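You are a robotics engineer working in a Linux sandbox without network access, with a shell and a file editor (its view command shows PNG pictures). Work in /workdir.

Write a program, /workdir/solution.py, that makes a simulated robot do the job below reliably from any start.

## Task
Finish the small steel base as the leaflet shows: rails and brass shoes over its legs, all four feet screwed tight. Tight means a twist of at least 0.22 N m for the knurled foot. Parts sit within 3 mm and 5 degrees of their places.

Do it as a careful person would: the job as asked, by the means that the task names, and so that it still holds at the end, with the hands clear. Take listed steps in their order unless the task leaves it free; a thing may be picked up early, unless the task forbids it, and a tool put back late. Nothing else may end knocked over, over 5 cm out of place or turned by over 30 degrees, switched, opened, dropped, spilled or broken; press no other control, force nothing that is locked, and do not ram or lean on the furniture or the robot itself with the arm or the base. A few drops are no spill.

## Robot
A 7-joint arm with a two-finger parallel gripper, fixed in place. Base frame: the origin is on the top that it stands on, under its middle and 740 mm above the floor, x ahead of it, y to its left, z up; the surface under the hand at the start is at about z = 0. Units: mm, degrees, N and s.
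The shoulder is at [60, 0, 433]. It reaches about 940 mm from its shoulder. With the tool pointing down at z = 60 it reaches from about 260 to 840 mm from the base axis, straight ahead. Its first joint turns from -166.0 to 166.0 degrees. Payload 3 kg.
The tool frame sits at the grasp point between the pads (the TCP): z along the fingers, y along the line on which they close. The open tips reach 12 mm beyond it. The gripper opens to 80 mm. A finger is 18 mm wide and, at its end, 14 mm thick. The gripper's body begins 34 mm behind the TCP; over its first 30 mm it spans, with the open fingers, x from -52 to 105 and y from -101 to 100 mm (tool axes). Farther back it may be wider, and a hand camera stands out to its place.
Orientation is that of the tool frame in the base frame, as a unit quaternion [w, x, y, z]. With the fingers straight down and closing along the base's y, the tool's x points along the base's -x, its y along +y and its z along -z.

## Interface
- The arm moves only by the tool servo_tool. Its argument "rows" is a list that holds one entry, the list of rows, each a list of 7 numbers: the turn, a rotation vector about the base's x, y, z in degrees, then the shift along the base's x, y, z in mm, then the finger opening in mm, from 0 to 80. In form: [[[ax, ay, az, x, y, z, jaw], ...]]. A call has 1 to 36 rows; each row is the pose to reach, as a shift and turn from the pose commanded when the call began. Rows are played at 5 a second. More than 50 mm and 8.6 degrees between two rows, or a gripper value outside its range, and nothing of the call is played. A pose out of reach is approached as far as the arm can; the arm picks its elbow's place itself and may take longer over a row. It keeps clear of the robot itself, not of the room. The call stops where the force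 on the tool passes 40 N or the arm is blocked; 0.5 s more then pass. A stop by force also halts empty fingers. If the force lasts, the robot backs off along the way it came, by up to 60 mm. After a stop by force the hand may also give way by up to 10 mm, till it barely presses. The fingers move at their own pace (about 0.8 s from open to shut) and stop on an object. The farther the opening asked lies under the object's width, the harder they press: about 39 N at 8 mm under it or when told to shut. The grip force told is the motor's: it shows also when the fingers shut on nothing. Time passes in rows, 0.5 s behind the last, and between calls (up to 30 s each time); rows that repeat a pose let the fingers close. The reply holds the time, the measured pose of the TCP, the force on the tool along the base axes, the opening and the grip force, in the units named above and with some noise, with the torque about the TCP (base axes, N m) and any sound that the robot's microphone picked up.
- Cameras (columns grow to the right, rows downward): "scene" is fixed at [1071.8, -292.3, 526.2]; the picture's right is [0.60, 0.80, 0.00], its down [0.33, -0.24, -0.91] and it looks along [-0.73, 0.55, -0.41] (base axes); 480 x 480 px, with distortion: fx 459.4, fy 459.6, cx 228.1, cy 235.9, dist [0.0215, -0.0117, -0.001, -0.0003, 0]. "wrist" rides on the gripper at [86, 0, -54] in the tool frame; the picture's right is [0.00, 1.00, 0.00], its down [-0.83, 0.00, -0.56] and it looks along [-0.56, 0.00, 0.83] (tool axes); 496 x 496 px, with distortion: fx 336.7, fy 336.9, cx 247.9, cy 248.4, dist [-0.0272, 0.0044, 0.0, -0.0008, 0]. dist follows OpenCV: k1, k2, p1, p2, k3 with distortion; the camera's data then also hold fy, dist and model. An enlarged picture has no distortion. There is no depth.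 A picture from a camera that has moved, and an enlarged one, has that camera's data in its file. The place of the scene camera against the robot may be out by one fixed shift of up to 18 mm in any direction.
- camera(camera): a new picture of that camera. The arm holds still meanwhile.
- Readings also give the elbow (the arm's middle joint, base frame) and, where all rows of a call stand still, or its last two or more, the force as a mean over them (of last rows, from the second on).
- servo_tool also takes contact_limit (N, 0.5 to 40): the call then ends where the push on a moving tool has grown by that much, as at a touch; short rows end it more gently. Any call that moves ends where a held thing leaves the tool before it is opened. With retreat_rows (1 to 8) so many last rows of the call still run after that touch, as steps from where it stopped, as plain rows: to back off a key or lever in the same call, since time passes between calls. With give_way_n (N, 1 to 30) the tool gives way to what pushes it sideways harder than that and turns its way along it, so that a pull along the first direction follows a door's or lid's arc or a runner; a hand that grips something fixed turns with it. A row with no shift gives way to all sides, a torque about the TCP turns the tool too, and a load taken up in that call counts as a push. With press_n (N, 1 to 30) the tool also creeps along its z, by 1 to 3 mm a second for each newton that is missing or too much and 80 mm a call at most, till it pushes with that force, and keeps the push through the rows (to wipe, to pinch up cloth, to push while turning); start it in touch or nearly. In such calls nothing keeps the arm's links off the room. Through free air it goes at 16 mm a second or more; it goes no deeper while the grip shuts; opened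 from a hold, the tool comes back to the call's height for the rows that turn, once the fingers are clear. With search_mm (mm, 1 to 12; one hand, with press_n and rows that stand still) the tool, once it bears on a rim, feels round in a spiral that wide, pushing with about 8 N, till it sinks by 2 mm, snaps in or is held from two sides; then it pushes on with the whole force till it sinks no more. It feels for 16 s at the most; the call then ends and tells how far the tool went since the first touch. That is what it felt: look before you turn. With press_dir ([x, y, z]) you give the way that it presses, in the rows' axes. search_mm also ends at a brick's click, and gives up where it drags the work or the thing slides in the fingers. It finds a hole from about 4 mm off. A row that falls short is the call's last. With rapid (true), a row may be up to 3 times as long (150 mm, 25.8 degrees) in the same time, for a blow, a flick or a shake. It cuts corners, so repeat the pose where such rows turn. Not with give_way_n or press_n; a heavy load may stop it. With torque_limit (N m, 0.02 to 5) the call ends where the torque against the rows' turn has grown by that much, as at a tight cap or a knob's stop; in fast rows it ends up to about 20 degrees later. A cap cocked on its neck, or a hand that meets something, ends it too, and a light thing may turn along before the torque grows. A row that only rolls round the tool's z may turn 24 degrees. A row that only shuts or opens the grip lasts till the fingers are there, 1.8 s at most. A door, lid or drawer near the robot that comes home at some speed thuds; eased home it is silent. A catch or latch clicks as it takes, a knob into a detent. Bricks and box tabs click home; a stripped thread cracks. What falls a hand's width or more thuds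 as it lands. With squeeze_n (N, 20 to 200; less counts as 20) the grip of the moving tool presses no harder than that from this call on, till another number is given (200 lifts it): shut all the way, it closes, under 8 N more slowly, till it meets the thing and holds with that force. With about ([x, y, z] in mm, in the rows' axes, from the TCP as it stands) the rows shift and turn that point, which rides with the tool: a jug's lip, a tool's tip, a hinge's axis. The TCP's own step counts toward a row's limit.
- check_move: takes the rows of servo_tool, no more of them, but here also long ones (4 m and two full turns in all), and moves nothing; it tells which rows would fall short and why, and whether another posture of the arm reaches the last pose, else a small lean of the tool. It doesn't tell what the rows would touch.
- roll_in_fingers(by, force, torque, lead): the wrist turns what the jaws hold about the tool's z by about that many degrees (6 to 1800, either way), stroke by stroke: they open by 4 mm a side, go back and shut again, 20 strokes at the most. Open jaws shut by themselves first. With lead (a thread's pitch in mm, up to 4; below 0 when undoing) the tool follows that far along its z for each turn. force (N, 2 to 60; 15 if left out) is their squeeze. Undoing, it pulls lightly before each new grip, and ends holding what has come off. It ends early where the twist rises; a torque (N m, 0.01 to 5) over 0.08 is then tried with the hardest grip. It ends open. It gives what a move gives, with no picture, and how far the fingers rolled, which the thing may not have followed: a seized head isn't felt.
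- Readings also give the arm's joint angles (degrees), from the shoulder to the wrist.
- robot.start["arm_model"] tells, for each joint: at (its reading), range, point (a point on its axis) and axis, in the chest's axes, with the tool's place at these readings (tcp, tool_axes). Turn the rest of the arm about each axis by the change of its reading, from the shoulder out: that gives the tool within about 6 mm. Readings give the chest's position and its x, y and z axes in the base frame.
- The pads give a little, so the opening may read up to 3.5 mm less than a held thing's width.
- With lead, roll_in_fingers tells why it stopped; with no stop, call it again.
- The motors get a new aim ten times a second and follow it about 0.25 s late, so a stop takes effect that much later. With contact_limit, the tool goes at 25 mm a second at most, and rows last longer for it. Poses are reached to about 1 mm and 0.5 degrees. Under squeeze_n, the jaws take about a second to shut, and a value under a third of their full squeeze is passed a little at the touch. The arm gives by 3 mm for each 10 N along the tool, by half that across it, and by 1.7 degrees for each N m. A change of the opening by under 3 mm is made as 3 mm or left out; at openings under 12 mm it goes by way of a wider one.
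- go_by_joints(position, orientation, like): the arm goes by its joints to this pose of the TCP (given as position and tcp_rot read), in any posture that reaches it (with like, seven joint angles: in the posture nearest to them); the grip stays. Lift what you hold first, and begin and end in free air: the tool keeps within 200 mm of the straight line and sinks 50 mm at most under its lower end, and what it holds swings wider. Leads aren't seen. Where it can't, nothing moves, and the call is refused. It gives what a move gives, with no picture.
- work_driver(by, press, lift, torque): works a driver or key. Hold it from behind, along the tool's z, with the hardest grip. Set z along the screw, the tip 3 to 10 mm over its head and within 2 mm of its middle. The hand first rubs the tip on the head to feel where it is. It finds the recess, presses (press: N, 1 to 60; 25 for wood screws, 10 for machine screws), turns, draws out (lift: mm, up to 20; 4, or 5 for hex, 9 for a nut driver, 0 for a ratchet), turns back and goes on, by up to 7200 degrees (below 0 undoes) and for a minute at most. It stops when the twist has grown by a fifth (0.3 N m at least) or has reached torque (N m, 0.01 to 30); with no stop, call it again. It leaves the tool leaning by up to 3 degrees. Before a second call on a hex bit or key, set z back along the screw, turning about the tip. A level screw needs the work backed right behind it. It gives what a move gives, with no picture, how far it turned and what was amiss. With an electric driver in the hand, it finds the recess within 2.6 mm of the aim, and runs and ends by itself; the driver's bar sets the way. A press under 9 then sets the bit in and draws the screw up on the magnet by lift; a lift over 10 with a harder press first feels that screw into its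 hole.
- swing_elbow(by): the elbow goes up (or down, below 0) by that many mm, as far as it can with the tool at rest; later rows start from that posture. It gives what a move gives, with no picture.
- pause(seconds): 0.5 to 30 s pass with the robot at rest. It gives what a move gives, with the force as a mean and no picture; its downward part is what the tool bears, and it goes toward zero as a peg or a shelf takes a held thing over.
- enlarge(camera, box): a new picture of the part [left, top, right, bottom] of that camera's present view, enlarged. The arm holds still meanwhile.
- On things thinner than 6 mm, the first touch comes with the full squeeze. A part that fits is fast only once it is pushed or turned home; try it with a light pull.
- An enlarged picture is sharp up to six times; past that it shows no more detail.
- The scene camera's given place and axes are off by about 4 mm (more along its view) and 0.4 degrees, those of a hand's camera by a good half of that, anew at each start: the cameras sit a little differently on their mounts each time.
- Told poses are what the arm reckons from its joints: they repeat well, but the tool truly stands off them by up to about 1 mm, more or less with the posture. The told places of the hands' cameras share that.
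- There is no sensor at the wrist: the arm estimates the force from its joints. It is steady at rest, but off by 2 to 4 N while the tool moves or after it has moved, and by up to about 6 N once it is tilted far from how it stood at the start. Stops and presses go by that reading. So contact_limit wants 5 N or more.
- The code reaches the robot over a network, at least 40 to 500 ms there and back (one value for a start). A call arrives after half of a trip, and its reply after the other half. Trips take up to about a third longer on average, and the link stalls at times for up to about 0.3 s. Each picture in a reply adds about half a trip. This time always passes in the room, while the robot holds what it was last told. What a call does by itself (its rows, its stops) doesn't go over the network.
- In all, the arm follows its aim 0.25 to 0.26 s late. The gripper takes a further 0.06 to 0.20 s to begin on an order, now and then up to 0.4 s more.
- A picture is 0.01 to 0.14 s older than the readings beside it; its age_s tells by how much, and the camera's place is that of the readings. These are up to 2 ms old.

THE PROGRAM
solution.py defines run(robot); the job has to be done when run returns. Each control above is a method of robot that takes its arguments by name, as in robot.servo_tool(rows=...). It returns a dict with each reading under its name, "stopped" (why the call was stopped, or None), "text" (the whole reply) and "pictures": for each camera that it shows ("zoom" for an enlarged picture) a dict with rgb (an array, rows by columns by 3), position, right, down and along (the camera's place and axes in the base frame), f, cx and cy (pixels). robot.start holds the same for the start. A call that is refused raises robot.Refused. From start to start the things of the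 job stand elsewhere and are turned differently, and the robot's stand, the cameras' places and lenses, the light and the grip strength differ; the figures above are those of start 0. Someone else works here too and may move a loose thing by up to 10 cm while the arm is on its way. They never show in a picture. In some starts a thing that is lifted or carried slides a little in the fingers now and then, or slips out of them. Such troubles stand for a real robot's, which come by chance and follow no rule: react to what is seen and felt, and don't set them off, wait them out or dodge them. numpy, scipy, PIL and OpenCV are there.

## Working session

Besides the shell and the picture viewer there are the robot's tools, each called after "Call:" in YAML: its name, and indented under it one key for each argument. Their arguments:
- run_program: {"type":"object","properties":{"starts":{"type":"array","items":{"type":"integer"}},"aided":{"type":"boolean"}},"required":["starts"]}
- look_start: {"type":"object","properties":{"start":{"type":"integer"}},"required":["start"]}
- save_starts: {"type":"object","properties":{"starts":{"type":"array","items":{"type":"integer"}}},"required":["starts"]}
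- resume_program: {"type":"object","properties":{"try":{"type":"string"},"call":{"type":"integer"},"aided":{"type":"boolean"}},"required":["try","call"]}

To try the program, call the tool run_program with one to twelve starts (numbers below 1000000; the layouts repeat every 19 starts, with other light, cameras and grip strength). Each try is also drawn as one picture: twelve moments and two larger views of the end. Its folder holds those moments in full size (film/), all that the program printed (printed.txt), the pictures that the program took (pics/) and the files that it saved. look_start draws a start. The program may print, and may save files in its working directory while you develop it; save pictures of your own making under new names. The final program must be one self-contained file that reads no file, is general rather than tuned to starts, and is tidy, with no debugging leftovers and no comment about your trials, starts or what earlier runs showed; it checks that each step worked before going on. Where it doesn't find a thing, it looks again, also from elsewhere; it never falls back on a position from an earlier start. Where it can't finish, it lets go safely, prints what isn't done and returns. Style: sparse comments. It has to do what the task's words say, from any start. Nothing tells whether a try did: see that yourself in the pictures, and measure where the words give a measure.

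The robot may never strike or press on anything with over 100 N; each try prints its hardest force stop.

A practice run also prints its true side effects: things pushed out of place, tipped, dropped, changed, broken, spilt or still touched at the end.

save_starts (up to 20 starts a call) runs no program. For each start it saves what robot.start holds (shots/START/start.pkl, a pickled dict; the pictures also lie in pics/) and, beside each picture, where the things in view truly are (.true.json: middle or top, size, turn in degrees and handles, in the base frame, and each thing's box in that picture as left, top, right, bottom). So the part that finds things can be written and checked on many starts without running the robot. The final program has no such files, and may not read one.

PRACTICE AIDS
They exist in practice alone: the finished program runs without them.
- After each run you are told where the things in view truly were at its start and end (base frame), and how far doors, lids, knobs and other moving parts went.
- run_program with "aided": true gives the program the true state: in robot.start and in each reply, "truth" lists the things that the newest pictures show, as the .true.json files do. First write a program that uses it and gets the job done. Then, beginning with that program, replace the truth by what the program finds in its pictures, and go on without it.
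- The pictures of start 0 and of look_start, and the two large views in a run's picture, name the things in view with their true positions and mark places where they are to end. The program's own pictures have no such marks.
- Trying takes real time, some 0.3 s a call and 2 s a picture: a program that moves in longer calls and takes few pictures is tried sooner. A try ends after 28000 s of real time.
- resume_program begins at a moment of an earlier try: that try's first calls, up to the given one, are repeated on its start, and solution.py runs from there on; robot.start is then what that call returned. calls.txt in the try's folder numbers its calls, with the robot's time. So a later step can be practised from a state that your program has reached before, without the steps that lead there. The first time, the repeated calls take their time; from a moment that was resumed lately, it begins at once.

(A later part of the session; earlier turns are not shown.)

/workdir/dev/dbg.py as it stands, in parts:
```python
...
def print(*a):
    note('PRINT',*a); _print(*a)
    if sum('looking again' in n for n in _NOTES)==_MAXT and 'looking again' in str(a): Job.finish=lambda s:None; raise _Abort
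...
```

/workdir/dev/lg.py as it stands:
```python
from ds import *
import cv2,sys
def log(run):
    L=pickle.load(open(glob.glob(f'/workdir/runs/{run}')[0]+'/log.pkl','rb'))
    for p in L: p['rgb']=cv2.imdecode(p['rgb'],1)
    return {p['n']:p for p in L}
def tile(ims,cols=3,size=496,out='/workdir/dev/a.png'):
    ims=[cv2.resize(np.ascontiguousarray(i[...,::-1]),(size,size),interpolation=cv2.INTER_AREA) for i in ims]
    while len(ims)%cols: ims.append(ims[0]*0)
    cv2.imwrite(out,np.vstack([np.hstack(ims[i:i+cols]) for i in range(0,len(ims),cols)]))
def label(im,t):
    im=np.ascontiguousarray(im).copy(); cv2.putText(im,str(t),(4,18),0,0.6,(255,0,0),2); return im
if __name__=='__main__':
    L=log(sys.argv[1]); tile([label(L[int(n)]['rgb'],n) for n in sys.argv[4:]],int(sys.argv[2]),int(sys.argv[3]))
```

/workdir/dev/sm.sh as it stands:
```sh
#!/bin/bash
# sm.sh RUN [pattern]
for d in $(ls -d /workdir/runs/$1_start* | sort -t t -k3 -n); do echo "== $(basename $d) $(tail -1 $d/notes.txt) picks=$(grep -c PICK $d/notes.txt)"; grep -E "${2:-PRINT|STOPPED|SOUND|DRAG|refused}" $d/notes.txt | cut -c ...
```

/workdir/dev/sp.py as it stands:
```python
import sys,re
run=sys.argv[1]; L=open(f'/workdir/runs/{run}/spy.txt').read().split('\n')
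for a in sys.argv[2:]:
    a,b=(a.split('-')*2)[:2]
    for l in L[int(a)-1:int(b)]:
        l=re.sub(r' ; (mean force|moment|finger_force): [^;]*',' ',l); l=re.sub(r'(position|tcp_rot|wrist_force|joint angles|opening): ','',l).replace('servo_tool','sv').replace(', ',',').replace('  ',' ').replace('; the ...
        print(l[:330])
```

View /workdir/start0/pics/000_scene.png

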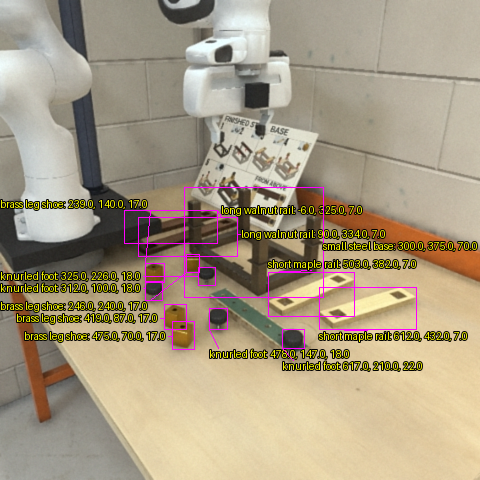

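```bash
cd /workdir/dev; python3 maps.py 0 1 2 3 4 5 6 7 8 9 10 11 12 13 14 15 16 17 18; python3 -c "
import cv2; a=cv2.imread('a.png'); print(a.shape); cv2.imwrite('a.png',cv2.resize(a,None,fx=0.75,fy=0.75,interpolation=cv2.INTER_AREA))"; cat ds.py; ./sm.sh 017 | head -150
```

```text
(2600, 1920, 3)
import pickle,glob,numpy as np
BASES={0:(300,375,0),1:(548.5,17.7,-135),2:(300,375,0),3:(300,375,0),4:(500,25,180),5:(500,-175,180),6:(618.7,88.4,-135),7:(548,159.1,-135),8:(548,88.4,-135),9:(400,375,0),10:(548,159.1,-135),11:(400,375,0),12:(548,159.1,-135),13:(500,-175,180),14:(548,159.1,-135),15:(400,375,0),16:(300.5,-406.6,135),17:(618.7,88.4,-135),18:(548,159.1,-135)}
def load(pat):
    for d in sorted(glob.glob('/workdir/runs/'+pat),key=lambda d:int(d.split('start')[1])):
        s=int(d.split('start')[1]); L=pickle.load(open(d+'/log.pkl','rb'))
        T={}
        for p in L:
            for t in p.get('truth') or []: T[(t['name'],tuple(t['centre']))]=t
        yield s,L,list(T.values())
def lib(*parts):
    g={}
    for p in parts: exec(compile(open('/workdir/dev/'+p).read(),p,'exec'),g)
    return g
== 017_start20 727 t=2589 c=75 real 2700 picks=16
567 t=1973 PRINT a foot didn't get tight; looking again
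666 t=2426 PRINT the fingers missed the foot; looking again
687 t=2481 PRINT the fingers missed the foot; looking again
707 t=2535 PRINT the fingers missed the foot; looking again
727 t=2589 PRINT the fingers missed the foot; looking again
== 017_start21 748 t=1454 c=440 real 1505 picks=10
92 t=176 PRINT the fingers missed the long walnut rail; looking again
114 t=223 refused
116 t=241 refused
128 t=284 unwind refused [ 36.  16.  89. 137.   6.  65.  41.]
129 t=289 unwind refused [-47.  25. 102. 145.   1.  56.  59.]
132 t=294 unwind refused [-48.  22. 103. 145.   4.  56.  57.]
133 t=295 unwind refused [-72.  33. 113. 154.  -9.  61.  57.]
136 t=301 unwind refused [-73.  32. 114. 154.  -7.  60.  55.]
168 t=358 STOPPED stopped in row 5: the held thing left the tool; the commanded pose is now the measured one
168 t=358 SOUND [('heard', 'thud')]
168 t=358 PRINT the arm was stopped: stopped in row 5: the held thing left the tool; looking again
246 t=510 refused
303 t=612 refused
351 t=707 refused
412 t=806 refused
474 t=945 PRINT the arm was stopped: it fell short; looking again
477 t=949 unwind refused [-53.  30. 122. 167. -70.  15.  40.]
478 t=952 unwind refused [ -7.  24. 114. 148. -35.  56. -16.]
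675 t=1330 PRINT no loose long walnut rail was found; looking again
748 t=1454 PRINT no loose long walnut rail was found; looking again
== 017_start23 207 t=392 c=51 real 390 picks=3
71 t=117 PRINT the fingers missed the long walnut rail; looking again
94 t=159 STOPPED stopped in row 5: the held thing left the tool; the commanded pose is now the measured one
94 t=159 PRINT the arm was stopped: stopped in row 5: the held thing left the tool; looking again
155 t=274 DRAG [841.  77.   6.] tilt 8 spare 15 [-30.  -1.   0.]
162 t=292 STOPPED stopped in row 7: the force on the tool passed its limit at 40 N (the readings are from after the stop); the commanded pose is 
162 t=292 PRINT the arm was stopped: stopped in row 7: the force on the tool passed its limit at 40 N (the readings are from after the stop); loo
171 t=308 DRAG [841.  75.   6.] tilt 8 spare 16 [-30.  -1.   0.]
186 t=340 DRAG [832.  76.   6.] tilt 8 spare 24 [-30.  -0.   0.]
192 t=359 STOPPED stopped in row 7: the force on the tool passed its limit at 40 N (the readings are from after the stop); the commanded pose is 
192 t=359 PRINT the arm was stopped: stopped in row 7: the force on the tool passed its limit at 40 N (the readings are from after the stop); loo
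201 t=375 DRAG [832.  75.   6.] tilt 8 spare 24 [-30.  -0.   0.]
207 t=392 STOPPED stopped in row 7: the force on the tool passed its limit at 40 N (the readings are from after the stop); the commanded pose is 
207 t=392 PRINT the arm was stopped: stopped in row 7: the force on the tool passed its limit at 40 N (the readings are from after the stop); loo
== 017_start26 156 t=330 c=56 real 371 picks=1
90 t=164 DRAG [722. 500.   7.] tilt 26 spare 19 [-65. -62.   0.]
99 t=191 STOPPED stopped in row 18: the arm was blocked; the commanded pose is now the measured one
99 t=191 PRINT the arm was stopped: stopped in row 18: the arm was blocked; looking again
109 t=208 DRAG [722. 501.   6.] tilt 26 spare 19 [-65. -62.   0.]
113 t=226 PRINT the long walnut rail isn't where it was; looking again
124 t=243 DRAG [720. 499.   7.] tilt 26 spare 20 [-66. -62.   0.]
128 t=260 PRINT the long walnut rail isn't where it was; looking again
138 t=278 DRAG [720. 499.   7.] tilt 26 spare 20 [-66. -62.   0.]
142 t=295 PRINT the long walnut rail isn't where it was; looking again
152 t=312 DRAG [720. 499.   7.] tilt 26 spare 20 [-66. -62.   0.]
156 t=330 PRINT the long walnut rail isn't where it was; looking again
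== 017_start28 196 t=472 c=85 real 486 picks=5
77 t=149 refused
111 t=236 PRINT the long walnut rail wasn't seen in its place; looking again
138 t=323 PRINT the fingers met something on the way to the long walnut rail; looking again
160 t=379 PRINT the arm was stopped: it fell short; looking again
169 t=406 STOPPED stopped in row 9: the force on the tool passed its limit at 40 N (the readings are from after the stop); the commanded pose is 
169 t=406 PRINT the arm was stopped: stopped in row 9: the force on the tool passed its limit at 40 N (the readings are from after the stop); loo
170 t=407 STOPPED stopped in row 1: the force on the tool passed its limit at 40 N (the readings are from after the stop); the commanded pose is 
196 t=472 PRINT the long walnut rail wasn't made out in the fingers; looking again
== 017_start29 965 t=2125 c=136 real 2566 picks=12
194 t=454 DRAG [412.   2.   6.] tilt 0 spare 176 [-46. -53.   0.]
291 t=692 PRINT the brass shoe wasn't seen in its place; looking again
417 t=986 PRINT the brass shoe didn't go onto its leg; looking again
426 t=1015 SOUND [('heard', 'thud')]
661 t=1486 PRINT the brass shoe didn't go onto its leg; looking again
814 t=1805 PRINT the brass shoe didn't go onto its leg; looking again
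965 t=2125 PRINT the brass shoe didn't go onto its leg; looking again
== 017_start30 474 t=1205 c=191 real 1377 picks=13
114 t=268 PRINT no free way for the hand was found; looking again
116 t=278 STOPPED stopped in row 8: the held thing left the tool; the commanded pose is now the measured one
185 t=486 PRINT the long walnut rail wasn't seen in its place; looking again
412 t=1008 PRINT the fingers missed the foot; looking again
471 t=1201 PRINT the arm was stopped: it fell short; looking again
474 t=1205 PRINT the arm was stopped: it fell short; looking again
== 017_start31 209 t=496 c=68 real 464 picks=4
93 t=197 DRAG [714. 446.   6.] tilt 13 spare 27 [-27. -13.   0.]
107 t=230 DRAG [710. 444.   6.] tilt 8 spare 13 [-27. -13.   0.]
114 t=254 STOPPED stopped in row 3: the force on the tool passed its limit at 40 N (the readings are from after the stop); the commanded pose is 
114 t=254 PRINT the arm was stopped: stopped in row 3: the force on the tool passed its limit at 40 N (the readings are from after the stop); loo
123 t=272 DRAG [709. 445.   6.] tilt 8 spare 13 [-27. -13.   0.]
127 t=288 PRINT the long walnut rail isn't where it was; looking again
138 t=309 DRAG [709. 445.   6.] tilt 8 spare 13 [-27. -13.   0.]
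145 t=332 STOPPED stopped in row 3: the force on the tool passed its limit at 40 N (the readings are from after the stop); the commanded pose is 
145 t=332 PRINT the arm was stopped: stopped in row 3: the force on the tool passed its limit at 40 N (the readings are from after the stop); loo
154 t=350 DRAG [709. 446.   7.] tilt 8 spare 13 [-27. -13.   0.]
193 t=461 PRINT the long walnut rail isn't where it was; looking again
209 t=496 PRINT the long walnut rail isn't where it was; looking again
== 017_start32 645 t=1730 c=84 real 1732 picks=13
114 t=210 PRINT the long walnut rail wasn't seen in its place; looking again
136 t=252 DRAG [872. -36.   7.] tilt 13 spare 4 [-68. -15.   0.]
263 t=548 PRINT the short maple rail wasn't seen in its place; looking again
627 t=1708 PRINT no way was found to take the foot; looking again
637 t=1721 PRINT no way was found to take the foot; looking again
645 t=1730 PRINT no way was found to take the foot; looking again
== 017_start33 624 t=1720 c=98 real 1747 picks=15
90 t=153 DRAG [710. 450.   7.] tilt 13 spare 18 [-22. -20.   0.]
529 t=1418 PRINT the foot wasn't made out in the fingers; looking again
601 t=1680 PRINT no way was found to take the foot; looking again
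610 t=1696 PRINT no way was found to take the foot; looking again
617 t=1708 PRINT no way was found to take the foot; looking again
624 t=1720 PRINT no way was found to take the foot; looking again
== 017_start34 95 t=185 c=46 real 229 picks=1
78 t=163 unwind refused [  67.   -3.   17.  147. -132.  -29.   85.]
79 t=168 unwind refused [ 125.    2.  -63.  138. -153.  -33.  119.]
79 t=168 PRINT the arm was stopped: it fell short; looking again
82 t=171 unwind refused [ 125.    2.  -62.  138. -153.  -33.  119.]
83 t=172 unwind refused [ 126.    2.  -63.  138. -153.  -32.  120.]
83 t=172 PRINT the arm was stopped: it fell short; looking again
86 t=175 unwind refused [ 127.    2.  -64.  138. -153.  -33.  120.]
87 t=176 unwind refused [ 128.    2.  -66.  138. -153.  -32.  120.]
87 t=176 PRINT the arm was stopped: it fell short; looking again
90 t=179 unwind refused [ 128.    2.  -66.  138. -153.  -32.  120.]
91 t=180 unwind refused [ 132.    2.  -69.  139. -152.  -32.  120.]
91 t=180 PRINT the arm was stopped: it fell short; looking again
94 t=184 unwind refused [ 136.    2.  -73.  139. -152.  -33.  120.]
95 t=185 unwind refused [ 136.    2.  -73.  138. -152.  -32.  120.]
95 t=185 PRINT the arm was stopped: it fell short; looking again
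== 017_start35 821 t=2662 c=87 real 3099 picks=16
63 t=107 PRINT the long walnut rail isn't where it was; looking again
268 t=582 STOPPED stopped in row 16: the force on the tool passed its limit at 40 N (the readings are from after the stop); the commanded pose is
268 t=582 PRINT the arm was stopped: stopped in row 16: the force on the tool passed its limit at 40 N (the readings are from after the stop); lo
273 t=595 STOPPED stopped in row 6: the held thing left the tool; the commanded pose is now the measured one
273 t=595 SOUND [('heard', 'thud')]
273 t=595 PRINT the arm was stopped: stopped in row 6: the held thing left the tool; looking again
659 t=2009 PRINT a foot didn't get tight; looking again
665 t=2027 unwind refused [  -3.  -62.  -28.  132.  -46.   78. -144.]
669 t=2031 unwind refused [  -3.  -62.  -28.  132.  -46.   78. -144.]
670 t=2033 unwind refused [   8.  -61.  -24.  134.  -39.   75. -148.]
674 t=2037 unwind refused [   8.  -61.  -25.  134.  -39.   75. -148.]
821 t=2662 PRINT the shoe's bore wasn't seen; looking again
```

View /workdir/dev/a.png

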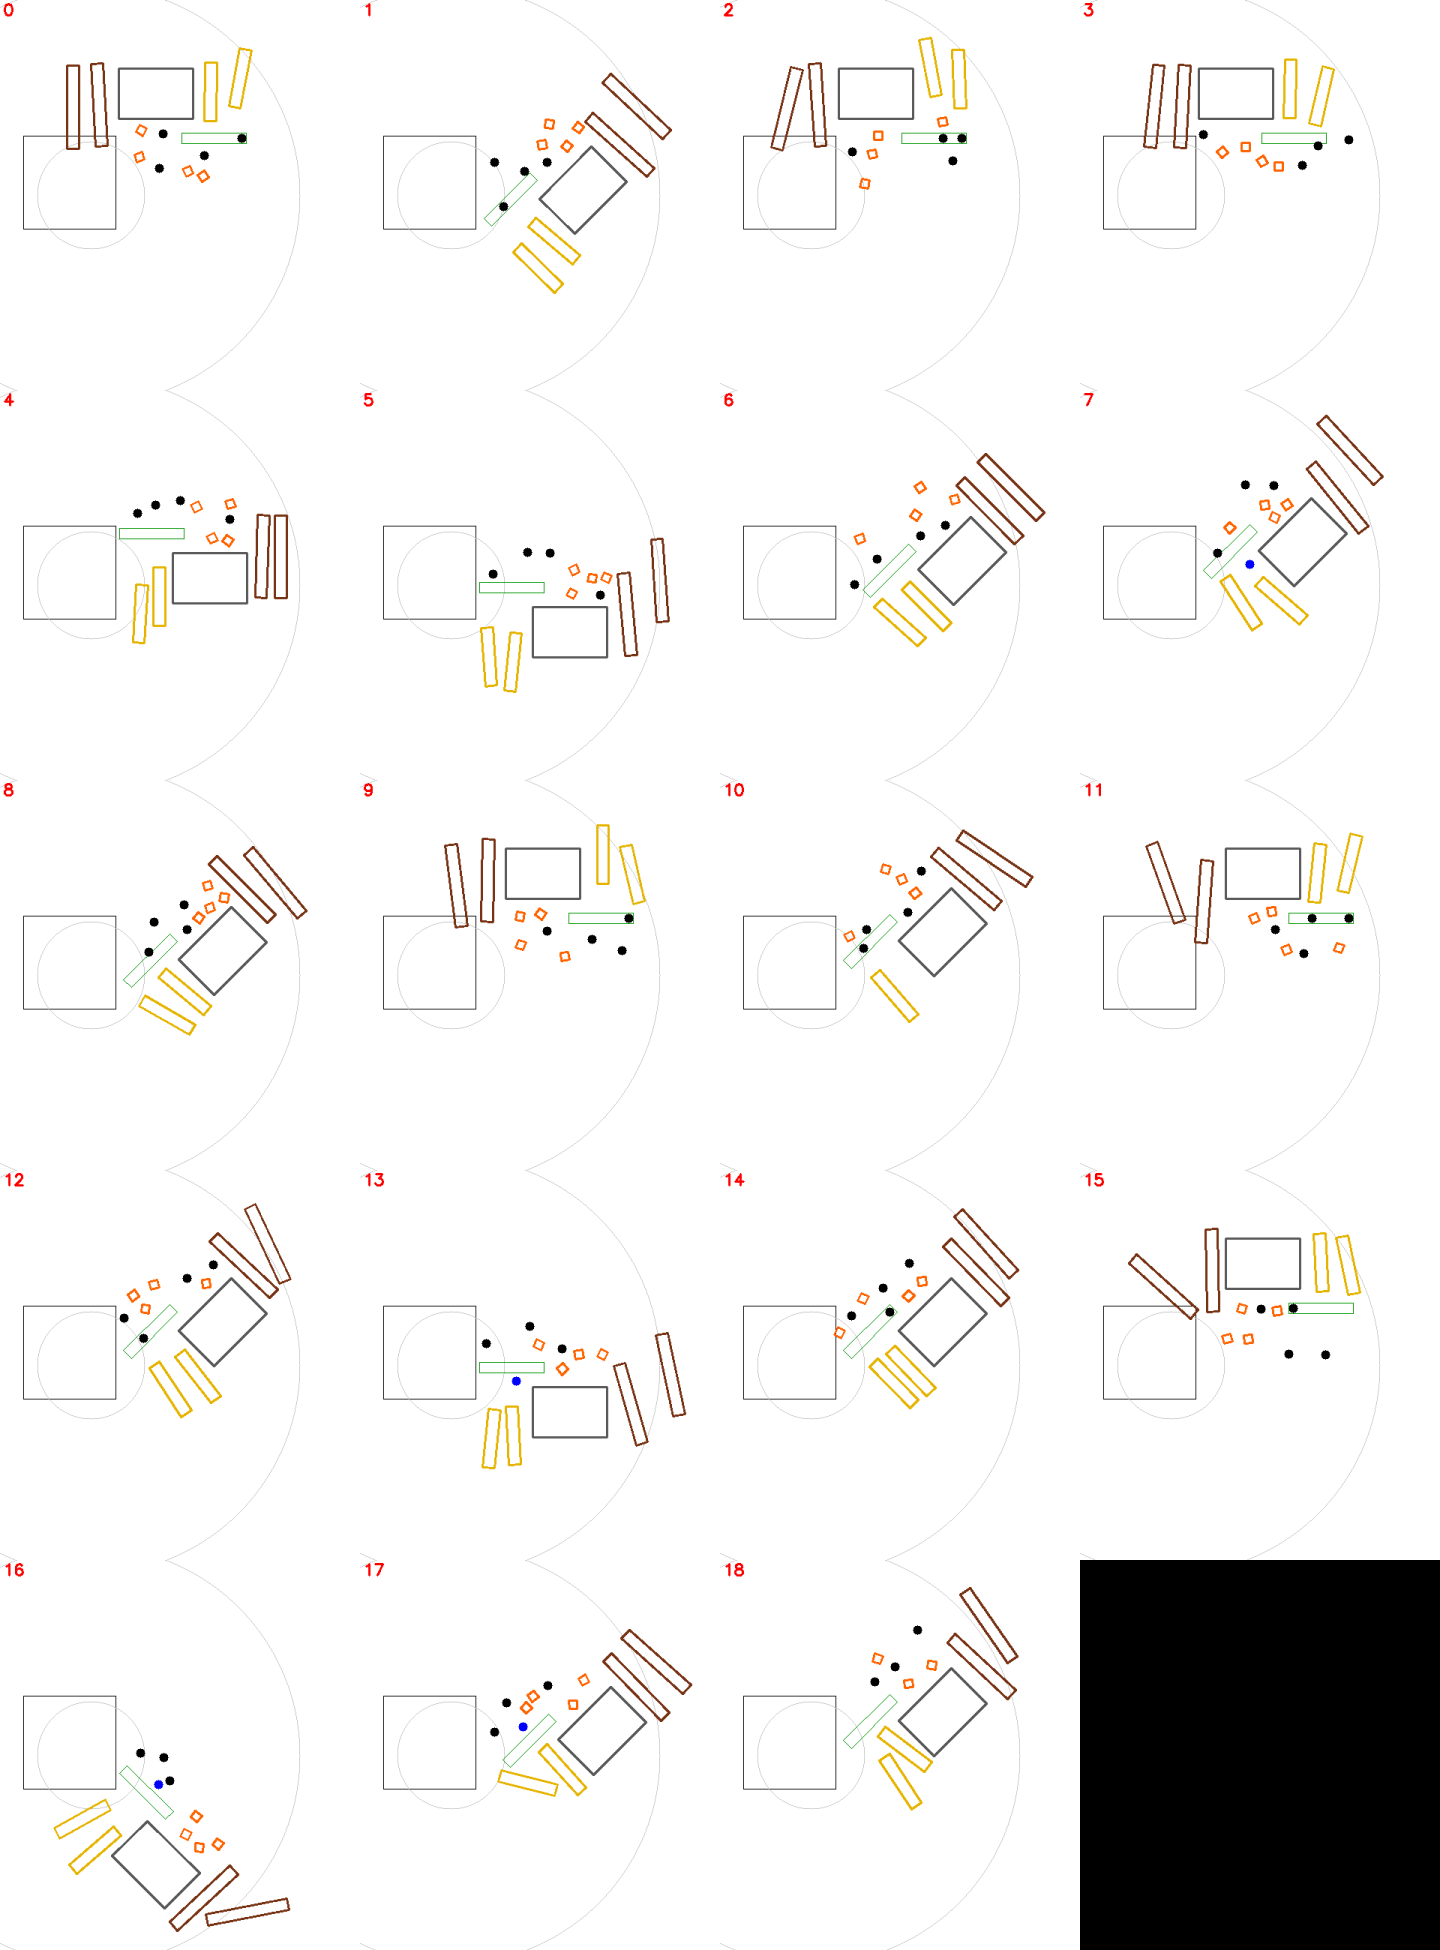

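```bash
cd /workdir/dev; echo "--21"; sed -n '/^1[0-7][0-9] /p' ../runs/017_start21/notes.txt | cut -c1-170 | grep -v "spot\|identify" | head -40; python3 sp.py 017_start21 150-170 | cut -c1-230; echo "--30"; grep -E "^(9|10|11)[0-9] " ../runs/017_start30/notes.txt | cut -c1-170 | grep -v "spot\|identify"; python3 sp.py 017_start30 108-117 | cut -c1-230
```

```text
--21
112 t=196 c=72 PICK long walnut rail [ 85. 332.   6.] 0 grip [57.  0.  1.] tilt 10 jaw 58 lifts 3
114 t=223 c=72 refused
114 t=223 c=88 PICK long walnut rail [-99. 351.   6.] 0 grip [51.  0.  1.] tilt 10 jaw 58 lifts 3
116 t=241 c=88 refused
116 t=241 c=99 PICK long walnut rail [-99. 351.   6.] 0 grip [-57.   0.   3.] tilt 30 jaw 58 lifts 3
123 t=266 c=100 locate long walnut rail 0.73 [-0.3 -0.8 -0.5]
125 t=275 c=100 shut 43.5
127 t=280 c=100 grip 0.86 0.86 1 [ 0.48 -0.24  1.3 ] 0.8
128 t=284 c=100 unwind refused [ 36.  16.  89. 137.   6.  65.  41.]
129 t=289 c=100 unwind refused [-47.  25. 102. 145.   1.  56.  59.]
132 t=294 c=100 unwind refused [-48.  22. 103. 145.   4.  56.  57.]
133 t=295 c=100 unwind refused [-72.  33. 113. 154.  -9.  61.  57.]
136 t=301 c=100 unwind refused [-73.  32. 114. 154.  -7.  60.  55.]
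138 t=306 c=100 unwind None [-16.  38.  59. 105. -12.  76.  49.] [24.0, 22.8, 12.2, 105.5, 12.6, 76.3, 30.9]
140 t=309 c=100 SLOT 0 0 [array([-1. , -0.3, -0.5]), array([-1.2,  1. , -0.5])]
142 t=313 c=100 grip 0.9 0.9 1 [-0.1  -0.1   0.03] 0.3
143 t=316 c=100 over [ 0.23 -0.09 64.13] 0.07
144 t=318 c=100 sink 1.8 [-0.07 -0.58]
145 t=319 c=100 sink -0.6 [-0.57 -0.38]
146 t=319 c=101 grip 0.7 0.73 10 [ 2.19 -0.42 -1.91] 2.4
146 t=319 c=101 entered 6.9 2.4
148 t=323 c=101 grip 0.87 0.87 1 [-1.64  0.31  1.1 ] 1.5
156 t=336 c=101 SLOT 0 0 [array([ 0.1,  0.1, -0.1]), array([-0.3,  0.1, -0.1])]
158 t=340 c=102 grip 0.83 0.85 10 [-0.18 -0.14  0.29] 0.6
159 t=344 c=102 over [-0.46 -0.4  64.12] -0.18
160 t=346 c=102 sink -0.6 [-0.05 -0.33]
161 t=346 c=104 grip 0.79 0.79 10 [ 2.74  0.07 -2.2 ] 2.7
161 t=346 c=104 entered 8.4 2.5
163 t=351 c=104 grip 0.85 0.87 4 [-2.16 -0.15  1.32] 1.9
168 t=358 c=104 STOPPED stopped in row 5: the held thing left the tool; the commanded pose is now the measured one
168 t=358 c=104 SOUND [('heard', 'thud')]
168 t=358 c=104 PRINT the arm was stopped: stopped in row 5: the held thing left the tool; looking again
172 t=364 c=104 unwind None [ 26.  -5.  29. 143.  30.  64.  36.] [79.4, -4.4, -24.1, 143.1, 25.9, 61.9, 38.7]
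175 t=378 c=104 unwind None [ 108.  -56.  -28.  131.  -40.   71. -149.] [58.8, -45.2, -0.7, 133.3, -1.1, 58.0, -179.0]
150 enlarge {'camera': 'wrist','box': [9,143,119,253]} rows= | 4.39 times; it has an f,cx and cy of its own
151 sv {} rows=10 | t: 328.2 ; [229.4,235.0,169.0] ; [-0.258,-0.003,0.966,0.005] ; [-3.5,1.2,-1.9] ; moment: [-0.2,0.08,-0.06] ; 43.5 ; [24.0,5.4,21.7,160.3,30.9,40.2,17.5]
152 enlarge {'camera': 'wrist','box': [376,144,484,252]} rows= | 4.45 times; it has an f,cx and cy of its own
153 sv {} rows=7 | t: 330.6 ; [253.1,267.1,305.2] ; [-0.258,-0.002,0.966,0.005] ; [-2.4,0.4,-2.8] ; 43.5 ; [23.6,-14.4,20.5,152.4,27.5,66.7,25.5]
154 sv {} rows=12 | t: 333.6 ; [479.5,359.6,305.0] ; [-0.258,-0.002,0.966,0.005] ; [-4.0,0.2,-3.7] ; 43.5 ; [20.2,23.8,16.4,104.8,11.5,76.7,31.4]
155 sv {} rows=10 | t: 336.3 ; [479.4,359.4,169.3] ; [-0.257,-0.002,0.966,0.005] ; [-3.5,0.3,-1.7] ; moment: [-0.08,-0.15,0.03] ; 43.5 ; [21.9,37.2,14.9,106.0,9.5,62.5,29.3]
156 enlarge {'camera': 'wrist','box': [7,144,117,254]} rows= | 4.39 times; it has an f,cx and cy of its own
157 sv {} rows=16 | t: 340.4 ; [243.4,295.3,177.9] ; [-0.259,-0.001,0.966,0.004] ; [-3.2,1.7,-2.7] ; moment: [-0.29,0.08,0.09] ; 43.5 ; [23.2,10.1,26.3,151.6,27.7,42.6,25.4]
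158 camera {'camera': 'wrist'} rows= | taken
159 sv {} rows=8 | t: 344.1 ; [242.2,295.4,160.4] ; [-0.257,0.0,0.966,0.001] ; [-3.1,0.5,-1.9] ; moment: [-0.26,-0.06,0.0] ; 43.5 ; [23.8,13.7,25.8,151.2,26.6,39.4,25.9]
160 sv {'contact_limit': 6} rows=7 | t: 346.1 ; [242.6,295.3,145.6] ; [-0.257,0.002,0.966,0.0] ; [-4.3,-1.3,-1.9] ; 43.5 ; [24.1,16.7,25.3,150.8,26.1,36.9,25.8]
161 camera {'camera': 'wrist'} rows= | taken
162 sv {} rows=13 | t: 350.6 ; [242.5,295.1,178.4] ; [-0.257,0.0,0.966,0.001] ; [-4.2,1.1,-3.0] ; moment: [-0.34,-0.06,-0.2] ; 43.5 ; [23.4,10.0,26.3,151.7,27.3,42.5,26.1]
163 camera {'camera': 'wrist'} rows= | taken
164 sv {} rows=6 | t: 353.1 ; [229.4,235.4,169.0] ; [-0.261,0.001,0.965,-0.003] ; [-1.7,2.2,-2.3] ; moment: [-0.19,0.14,0.04] ; 43.5 ; [20.6,5.9,24.9,159.8,29.1,40.8,19.4]
165 enlarge {'camera': 'wrist','box': [376,143,486,253]} rows= | 4.37 times; it has an f,cx and cy of its own
166 sv {} rows=10 | t: 356.1 ; [229.4,359.7,168.1] ; [-0.26,0.001,0.965,-0.003] ; [-2.5,-0.3,-2.2] ; moment: [-0.02,-0.38,-0.07] ; 43.5 ; [28.3,17.7,27.7,143.8,25.4,41.1,33.9]
167 enlarge {'camera': 'wrist','box': [10,145,120,255]} rows= | 4.40 times; it has an f,cx and cy of its own
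168 sv {} rows=6 | t: 358.0 ; [229.4,360.5,291.4] ; [-0.261,-0.003,0.965,-0.002] ; [-3.1,0.8,-2.0] ; 16.6 ; [26.1,-2.7,29.2,143.2,29.4,61.5,35.4] ; heard: thud ; stopped in row 5: the held thing left the tool
169 sv {} rows=2 | t: 359.1 ; [229.4,360.5,291.4] ; [-0.263,-0.003,0.965,-0.003] ; [-2.5,1.4,-2.1] ; moment: [-0.15,-0.15,-0.15] ; 0.0 ; [26.1,-2.6,29.2,143.1,29.4,61.7,35.4]
170 sv {} rows=1 | t: 359.9 ; [229.4,360.5,291.4] ; [-0.263,-0.003,0.965,-0.003] ; [-2.4,1.4,-2.0] ; moment: [-0.16,-0.14,-0.14] ; 0.0 ; [26.1,-2.6,29.2,143.1,29.4,61.7,35.4]
--30
95 t=193 c=29 SLOT 0 0 [array([-0.7, -0.4, -0.3]), array([-0.8, -0.2, -0.3])]
97 t=198 c=30 grip 0.45 0.84 10 [-3.6  -0.23  7.49] 7.8
98 t=202 c=30 over [-0.77  0.07 64.24] -0.21
99 t=204 c=30 sink -0.6 [-0.14 -0.07]
100 t=204 c=31 grip 0.84 0.85 10 [ 1.45 -0.36 -1.07] 2.6
100 t=204 c=31 entered 3.6 2.6
101 t=211 c=31 sink -0.6 [-0.41 -0.02]
104 t=216 c=31 height long walnut rail 0 0.72 [-0.24 -0.26 -0.71]
104 t=216 c=99 PICK long walnut rail [184. 272.   7.] 0 grip [75.  0.  2.] tilt 20 jaw 58 lifts 2
110 t=257 c=99 locate long walnut rail 0.86 [-1.  -0.4 -1.1]
112 t=266 c=99 shut 43.9
114 t=268 c=99 grip 0.98 0.98 1 [ 0.38  0.68 -0.33] 0.3
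114 t=268 c=105 SET DOWN 0 [122. 387.  17.]
114 t=268 c=105 PRINT no free way for the hand was found; looking again
116 t=278 c=105 STOPPED stopped in row 8: the held thing left the tool; the commanded pose is now the measured one
116 t=278 c=106 SET DOWN 0 [121. 388.  17.]
108 check_move {} rows=12 | every row is in reach
109 sv {} rows=12 | t: 256.9 ; [190.3,360.0,77.9] ; [-0.128,-0.667,0.724,-0.119] ; [-0.7,0.3,-1.2] ; moment: [0.12,0.15,-0.05] ; 58.8 ; [71.1,29.3,-0.3,141.4,-10.0,29.1,-4.9]
110 camera {'camera': 'wrist'} rows= | taken
111 sv {'contact_limit': 7} rows=28 | t: 263.9 ; [189.0,346.2,15.0] ; [-0.127,-0.67,0.721,-0.119] ; [-0.9,2.2,-1.2] ; 58.8 ; [72.7,40.1,-2.2,138.8,-10.5,20.9,-4.6]
112 sv {} rows=4 | t: 265.9 ; [189.1,346.4,15.0] ; [-0.127,-0.67,0.721,-0.119] ; [-1.4,2.2,-1.1] ; moment: [0.14,0.12,0.19] ; 43.9 ; [72.7,40.1,-2.2,138.8,-10.5,20.9,-4.6]
113 sv {} rows=5 | t: 267.8 ; [188.4,346.4,54.4] ; [-0.127,-0.671,0.721,-0.119] ; [-0.2,0.9,-3.3] ; moment: [0.08,0.09,0.19] ; 43.9 ; [72.1,32.7,-1.6,142.2,-10.4,24.7,-5.0]
114 camera {'camera': 'wrist'} rows= | taken
115 sv {} rows=2 | t: 275.8 ; [188.4,346.4,54.4] ; [-0.127,-0.671,0.721,-0.119] ; [-0.2,0.8,-3.3] ; moment: [0.08,0.07,0.19] ; 43.9 ; [72.1,32.7,-1.6,142.2,-10.4,24.7,-5.0]
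116 sv {} rows=16 | t: 278.0 ; [188.9,347.5,90.2] ; [-0.127,-0.671,0.721,-0.119] ; [1.2,0.9,-1.0] ; 1.0 ; [71.4,26.2,-0.9,144.5,-10.1,29.0,-5.6] ; stopped in row 8: the held thing left the tool
117 sv {} rows=10 | t: 281.0 ; [188.6,347.1,305.3] ; [-0.127,-0.671,0.721,-0.119] ; [-1.8,1.5,-1.7] ; 0.0 ; [68.8,-8.3,3.0,145.9,-5.0,61.9,-11.0]
```

```bash
cd /workdir/dev; echo "--28"; grep -E "^(7[0-9]|1[2-9][0-9]) " ../runs/017_start28/notes.txt | cut -c1-170 | grep -v "spot\|identify"; python3 sp.py 017_start28 133-138 157-170 | cut -c1-230; echo "--35"; grep -E "^(2[5-7][0-9]) " ../runs/017_start35/notes.txt | cut -c1-170 | grep -v "spot\|identify"; python3 sp.py 017_start35 262-273 | cut -c1-230
```

```text
--28
73 t=130 c=25 FOUND [('long ', 196, 350, 6, 0), ('long ', 80, 332, 5, 0), ('short', 623, 445, 6, 0), ('brass', 316, 217, 17, 0), ('brass', 319, 111, 17, 0), ('foot', 582,
73 t=130 c=29 PICK long walnut rail [ 80. 332.   5.] 0 grip [57.  0.  1.] tilt 10 jaw 58 lifts 3
77 t=149 c=29 refused
77 t=149 c=34 PICK long walnut rail [ 80. 332.   5.] 0 grip [-57.   0.   3.] tilt 40 jaw 58 lifts 3
127 t=279 c=41 unwind None [  3.  -6.  39. 145.   6.  40.  -5.] [40.0, -5.1, 1.0, 145.5, 0.1, 39.7, -0.1]
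129 t=281 c=42 height long walnut rail 0 0.64 [ 0.16  0.51 -1.54]
131 t=285 c=42 height long walnut rail 1 0.16 [ 0.    0.06 -1.7 ]
131 t=285 c=64 PICK long walnut rail [196. 350.   6.] 0 grip [3. 0. 1.] tilt 10 jaw 58 lifts 2
135 t=314 c=64 locate long walnut rail 0.88 [-0.5  1.5  0.1]
138 t=323 c=65 PRINT the fingers met something on the way to the long walnut rail; looking again
143 t=339 c=65 unwind None [  72.  -36.  -18.  126.  -18.   56. -167.] [49.0, -34.2, -0.7, 126.2, -1.0, 53.9, -179.1]
146 t=341 c=65 fit_rails 0.98 [401.11 376.27 140.  ] -0.1
151 t=345 c=75 PICK long walnut rail [146. 328.   6.] 0 grip [57.  0.  1.] tilt 10 jaw 58 lifts 3
157 t=368 c=75 locate long walnut rail 0.7 [-0.8  0.4  0.8]
159 t=377 c=75 shut 43.5
160 t=379 c=75 PRINT the arm was stopped: it fell short; looking again
162 t=384 c=75 SET DOWN 0 [120. 400.  16.]
164 t=394 c=75 unwind None [ -48.   31.  113.  161.  -58.   23. -153.] [85.1, -16.3, -7.0, 165.4, 9.4, 11.4, -199.7]
166 t=398 c=75 unwind None [  62.  -16.   22.  158.   -4.   31. -123.] [77.1, -14.7, 6.0, 157.8, -12.3, 31.3, -117.1]
169 t=406 c=75 STOPPED stopped in row 9: the force on the tool passed its limit at 40 N (the readings are from after the stop); the commanded pose is now the measured one
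169 t=406 c=75 PRINT the arm was stopped: stopped in row 9: the force on the tool passed its limit at 40 N (the readings are from after the stop); looking again
170 t=407 c=75 STOPPED stopped in row 1: the force on the tool passed its limit at 40 N (the readings are from after the stop); the commanded pose is now the measured one
171 t=411 c=76 SET DOWN 0 [ 96. 399.  16.]
179 t=430 c=76 unwind None [  71.  -36.  -16.  125.  -16.   56. -169.] [49.3, -34.0, -1.1, 126.0, -0.9, 53.9, -179.4]
182 t=432 c=77 fit_rails 0.98 [400.69 376.25 140.  ] -0.1
184 t=437 c=81 PICK long walnut rail [ 46. 371.   8.] 0 grip [-57.  -0.   1.] tilt 10 jaw 58 lifts 2
188 t=456 c=81 unwind None [ 47. -30.  52. 158.  41.  55.  35.] [98.1, -20.6, -2.0, 160.7, 12.4, 44.2, 56.8]
192 t=460 c=81 locate long walnut rail 0.8 [-1.   0.4 -0.7]
194 t=470 c=81 shut 43.5
196 t=472 c=85 grip 0.2 0.56 34 [-0.4  -0.02  5.51] 5.4
196 t=472 c=85 PRINT the long walnut rail wasn't made out in the fingers; looking again
196 t=472 c=85 real 486
133 check_move {} rows=13 | every row is in reach
134 sv {} rows=12 | t: 314.3 ; [196.0,359.6,75.9] ; [-0.06,-0.696,0.713,-0.061] ; [-0.2,-0.5,0.9] ; moment: [0.05,0.17,0.08] ; 57.6 ; [60.6,28.7,5.0,146.7,-25.6,15.0,1.9]
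135 camera {'camera': 'wrist'} rows= | taken
136 sv {'contact_limit': 7} rows=27 | t: 320.3 ; [194.7,356.8,29.1] ; [-0.063,-0.7,0.709,-0.058] ; [-1.0,-1.1,2.4] ; 57.6 ; [63.8,37.6,1.2,143.0,-28.3,9.6,3.9] ; stopped in row 22: the force on the tool changed by as much as was a
137 sv {'contact_limit': 6} rows=7 | t: 321.7 ; [195.5,357.2,27.8] ; [-0.06,-0.699,0.71,-0.06] ; [0.5,0.0,1.7] ; 57.6 ; [64.6,37.9,0.6,142.8,-28.4,9.3,4.4] ; stopped in row 2: the force on the tool changed by as much as was asked;
138 sv {} rows=4 | t: 323.4 ; [195.2,361.1,76.7] ; [-0.063,-0.699,0.71,-0.062] ; [0.4,-0.9,1.5] ; 57.6 ; [60.1,28.7,5.7,146.4,-25.7,15.8,1.6]
157 camera {'camera': 'wrist'} rows= | taken
158 sv {'contact_limit': 7} rows=27 | t: 374.7 ; [145.7,385.9,15.1] ; [-0.06,0.712,0.697,0.061] ; [-0.9,-0.7,0.9] ; 57.6 ; [75.9,45.3,-1.1,148.0,-7.8,-23.0,-186.2]
159 sv {} rows=4 | t: 376.6 ; [145.7,385.8,15.0] ; [-0.059,0.712,0.697,0.062] ; [-1.2,-0.9,2.2] ; moment: [0.16,0.01,0.01] ; 43.5 ; [76.0,45.3,-1.2,148.0,-7.8,-23.0,-186.2]
160 sv {} rows=19 | t: 378.7 ; [146.2,400.6,60.8] ; [-0.122,0.703,0.689,0.123] ; [-0.9,-0.3,-0.2] ; 43.5 ; [68.2,40.9,6.0,153.0,-3.4,-32.8,-193.6] ; out of reach,approached as far as the arm can: row 6 (row 6: joint 6 at its end (
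161 sv {} rows=2 | t: 379.9 ; [146.0,400.6,60.8] ; [-0.121,0.704,0.689,0.122] ; [-0.8,-0.4,-0.2] ; moment: [0.13,0.15,-0.01] ; 43.5 ; [68.3,40.9,5.9,153.0,-3.4,-32.8,-193.5]
162 sv {} rows=16 | t: 383.9 ; [146.2,401.3,141.2] ; [-0.119,0.704,0.69,0.122] ; [0.7,0.0,-0.4] ; 43.5 ; [68.0,22.3,5.2,160.5,-9.3,-21.8,-187.1]
163 sv {} rows=8 | t: 387.6 ; [145.6,400.5,305.4] ; [-0.121,0.703,0.691,0.121] ; [-0.6,-0.6,-0.7] ; 43.5 ; [-47.8,30.6,113.1,160.7,-58.1,23.3,-152.6]
164 go_by_joints {'position': [146.19999999999993,400.6000000000001,305.0],'like': [75.52045676442181,-16.004319046850675,0.0,165.52393687763612,0.0,11.03941524963891,-190.9911234662385],'orientation': [0.12206452815920639,-0.7033
165 sv {} rows=12 | t: 396.9 ; [120.2,399.9,305.3] ; [-0.023,0.962,0.259,0.083] ; [0.5,0.1,0.6] ; 43.5 ; [62.2,-15.8,22.2,157.9,-4.1,30.9,-122.9]
166 go_by_joints {'position': [120.0694250348293,399.95406019526183,305.0],'like': [85.66738746395606,-14.496323594858614,0.0,157.9359538444213,0.0,30.881107104172052,-128.54145745546163],'orientation': [0.022557566113149786,-0.96
167 sv {} rows=13 | t: 402.0 ; [120.2,399.3,75.7] ; [-0.022,0.962,0.26,0.08] ; [1.1,-1.4,1.6] ; moment: [0.03,0.69,0.01] ; 43.5 ; [93.6,33.2,-19.8,142.8,-74.0,-3.9,-58.7]
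168 sv {} rows=4 | t: 403.6 ; [119.7,399.3,33.9] ; [-0.022,0.962,0.259,0.081] ; [-0.4,-0.2,2.3] ; 43.5 ; [110.6,47.7,-34.6,137.2,-73.6,-17.5,-49.5]
169 sv {'contact_limit': 5} rows=9 | t: 406.1 ; [120.0,399.2,16.1] ; [-0.022,0.962,0.259,0.082] ; [0.1,-0.3,4.4] ; 43.5 ; [113.3,52.6,-36.0,136.0,-68.7,-20.9,-51.2] ; stops so far: 1,the hardest at 40 N ; stopped in row 9: the for
170 sv {} rows=2 | t: 407.2 ; [120.3,398.9,16.2] ; [-0.022,0.962,0.259,0.083] ; [-1.2,-0.9,0.2] ; moment: [0.13,0.17,0.0] ; 43.5 ; [113.5,52.8,-36.3,136.2,-68.4,-21.1,-51.4] ; stops so far: 2,the hardest at 40 N ; stopped in row 1
--35
251 t=545 c=46 sink 2.1 [0.21 0.64]
252 t=546 c=46 sink 2.1 [0.11 1.04]
254 t=555 c=46 sink 2.1 [0.11 0.74]
256 t=561 c=46 grip 0.94 0.94 1 [-0.28 -0.12  0.48] 1.6
262 t=569 c=46 SLOT 1 180 [array([0. , 0.6, 0.4]), array([0.3, 0.5, 0.4])]
264 t=573 c=46 grip 0.93 0.93 1 [-0.02 -0.03 -0.01] 0.2
265 t=576 c=46 over [ 0.2  -0.32 50.09] 0.0
266 t=578 c=46 sink -0.9 [0.47 0.02]
267 t=578 c=46 grip 0.93 0.93 1 [-0.03  0.03  0.01] 1.1
267 t=578 c=46 entered -0.4 1.5
268 t=582 c=46 STOPPED stopped in row 16: the force on the tool passed its limit at 40 N (the readings are from after the stop); the commanded pose is now the measured on
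268 t=582 c=46 PRINT the arm was stopped: stopped in row 16: the force on the tool passed its limit at 40 N (the readings are from after the stop); looking again
270 t=588 c=46 SET DOWN 0 [  53. -539.   16.]
273 t=595 c=46 STOPPED stopped in row 6: the held thing left the tool; the commanded pose is now the measured one
273 t=595 c=46 SOUND [('heard', 'thud')]
273 t=595 c=46 PRINT the arm was stopped: stopped in row 6: the held thing left the tool; looking again
262 enlarge {'camera': 'wrist','box': [192,7,300,115]} rows= | 4.48 times; it has an f,cx and cy of its own
263 sv {} rows=14 | t: 573.3 ; [188.0,-339.2,178.1] ; [-0.109,-0.379,0.918,-0.051] ; [0.4,1.0,-1.5] ; moment: [-0.08,0.05,-0.01] ; 43.4 ; [-59.9,5.6,-14.0,160.5,-57.0,12.5,-62.9]
264 camera {'camera': 'wrist'} rows= | taken
265 sv {} rows=8 | t: 576.0 ; [188.3,-339.6,159.4] ; [-0.109,-0.379,0.918,-0.051] ; [-0.8,1.5,-2.1] ; moment: [-0.31,-0.08,0.29] ; 43.4 ; [-58.8,10.2,-15.8,158.3,-63.7,10.0,-56.4]
266 sv {'contact_limit': 6} rows=7 | t: 578.2 ; [188.4,-339.5,144.4] ; [-0.109,-0.379,0.918,-0.051] ; [-1.4,-0.2,-2.1] ; 43.4 ; [-60.8,13.9,-14.5,156.2,-70.5,8.7,-49.8]
267 camera {'camera': 'wrist'} rows= | taken
268 sv {'contact_limit': 6} rows=16 | t: 582.4 ; [188.1,-339.9,110.1] ; [-0.108,-0.378,0.919,-0.043] ; [-0.7,1.1,-1.4] ; 43.4 ; [-58.1,22.3,-17.3,151.3,-79.6,5.4,-39.2] ; stops so far: 1,the hardest at 40 N ; stopped in row 16: th
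269 sv {} rows=2 | t: 583.6 ; [188.2,-339.9,110.1] ; [-0.107,-0.378,0.919,-0.043] ; [-0.4,0.9,-1.2] ; moment: [-0.11,-0.2,0.01] ; 43.4 ; [-58.1,22.3,-17.3,151.3,-79.6,5.4,-39.3] ; stops so far: 1,the hardest at 40 N
270 sv {} rows=16 | t: 587.6 ; [187.7,-339.3,190.0] ; [-0.105,-0.378,0.919,-0.043] ; [-0.6,1.3,-2.5] ; 43.4 ; [-64.3,2.5,-8.7,161.6,-49.2,14.8,-70.1] ; stops so far: 1,the hardest at 40 N
271 sv {} rows=6 | t: 589.8 ; [187.9,-339.5,305.1] ; [-0.105,-0.378,0.919,-0.042] ; [0.3,0.4,-2.2] ; 43.4 ; [-58.0,-21.8,-9.6,163.2,-27.0,36.5,-90.2] ; stops so far: 1,the hardest at 40 N
272 sv {} rows=12 | t: 592.9 ; [53.7,-538.8,304.9] ; [-0.119,-0.003,0.993,0.0] ; [-0.5,1.3,-1.1] ; 43.4 ; [-67.5,9.3,-20.4,127.8,-14.8,45.0,-77.5] ; stops so far: 1,the hardest at 40 N
273 sv {} rows=13 | t: 594.9 ; [52.7,-538.8,177.3] ; [-0.119,-0.003,0.993,0.001] ; [0.0,0.5,-1.4] ; 0.0 ; [-71.8,25.2,-16.5,128.4,-13.9,28.9,-74.9] ; heard: thud ; stops so far: 1,the hardest at 40 N ; stopped in row 6: the held t
```

```bash
cd /workdir/dev; python3 lg.py 017_start21 3 496 142 146 148 158 161 163; grep -h "entered" ../runs/017_start*/notes.txt | awk '{print $5,$6}' | tr '\n' ';' | cut -c1-1500
```

```text
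-0.4 0.1;0.7 2.5;2.0 2.1;1.3 1.8;-0.4 1.0;-0.5 0.3;0.5 0.4;0.5 0.3;-0.2 0.6;4.1 0.3;0.9 0.7;6.9 2.4;8.4 2.5;10.6 2.7;26.2 6.9;-1.6 0.7;10.5 2.2;0.1 2.0;1.0 0.6;1.6 0.9;6.4 1.7;-1.2 0.0;-0.6 1.0;1.1 2.3;-0.0 1.4;-0.5 0.3;-0.3 0.3;3.6 2.6;2.2 1.8;8.9 4.7;0.8 0.6;0.3 0.3;0.3 1.5;0.1 1.5;0.5 0.8;-0.5 2.7;0.0 0.3;-0.8 3.8;12.9 3.3;4.0 1.3;-0.6 1.4;1.8 1.4;-0.5 0.3;0.2 0.1;0.1 0.6;-0.3 0.2;0.6 1.3;-0.4 0.1;-0.4 0.2;-0.6 1.3;0.8 1.6;-0.7 2.0;2.2 1.9;-0.4 0.5;-0.8 1.0;-0.5 0.4;-0.6 0.4;-1.5 1.4;0.5 0.0;0.3 0.3;-0.1 0.2;-0.4 0.5;-1.9 5.1;0.2 0.7;0.8 1.5;1.8 1.0;-0.4 1.5;-0.8 1.3;-0.0 0.2;-0.3 0.9;0.0 0.4;0.1 0.1;0.2 0.1;-0.1 0.5;0.9 3.4;10.2 32.4;9.2 42.4;
```

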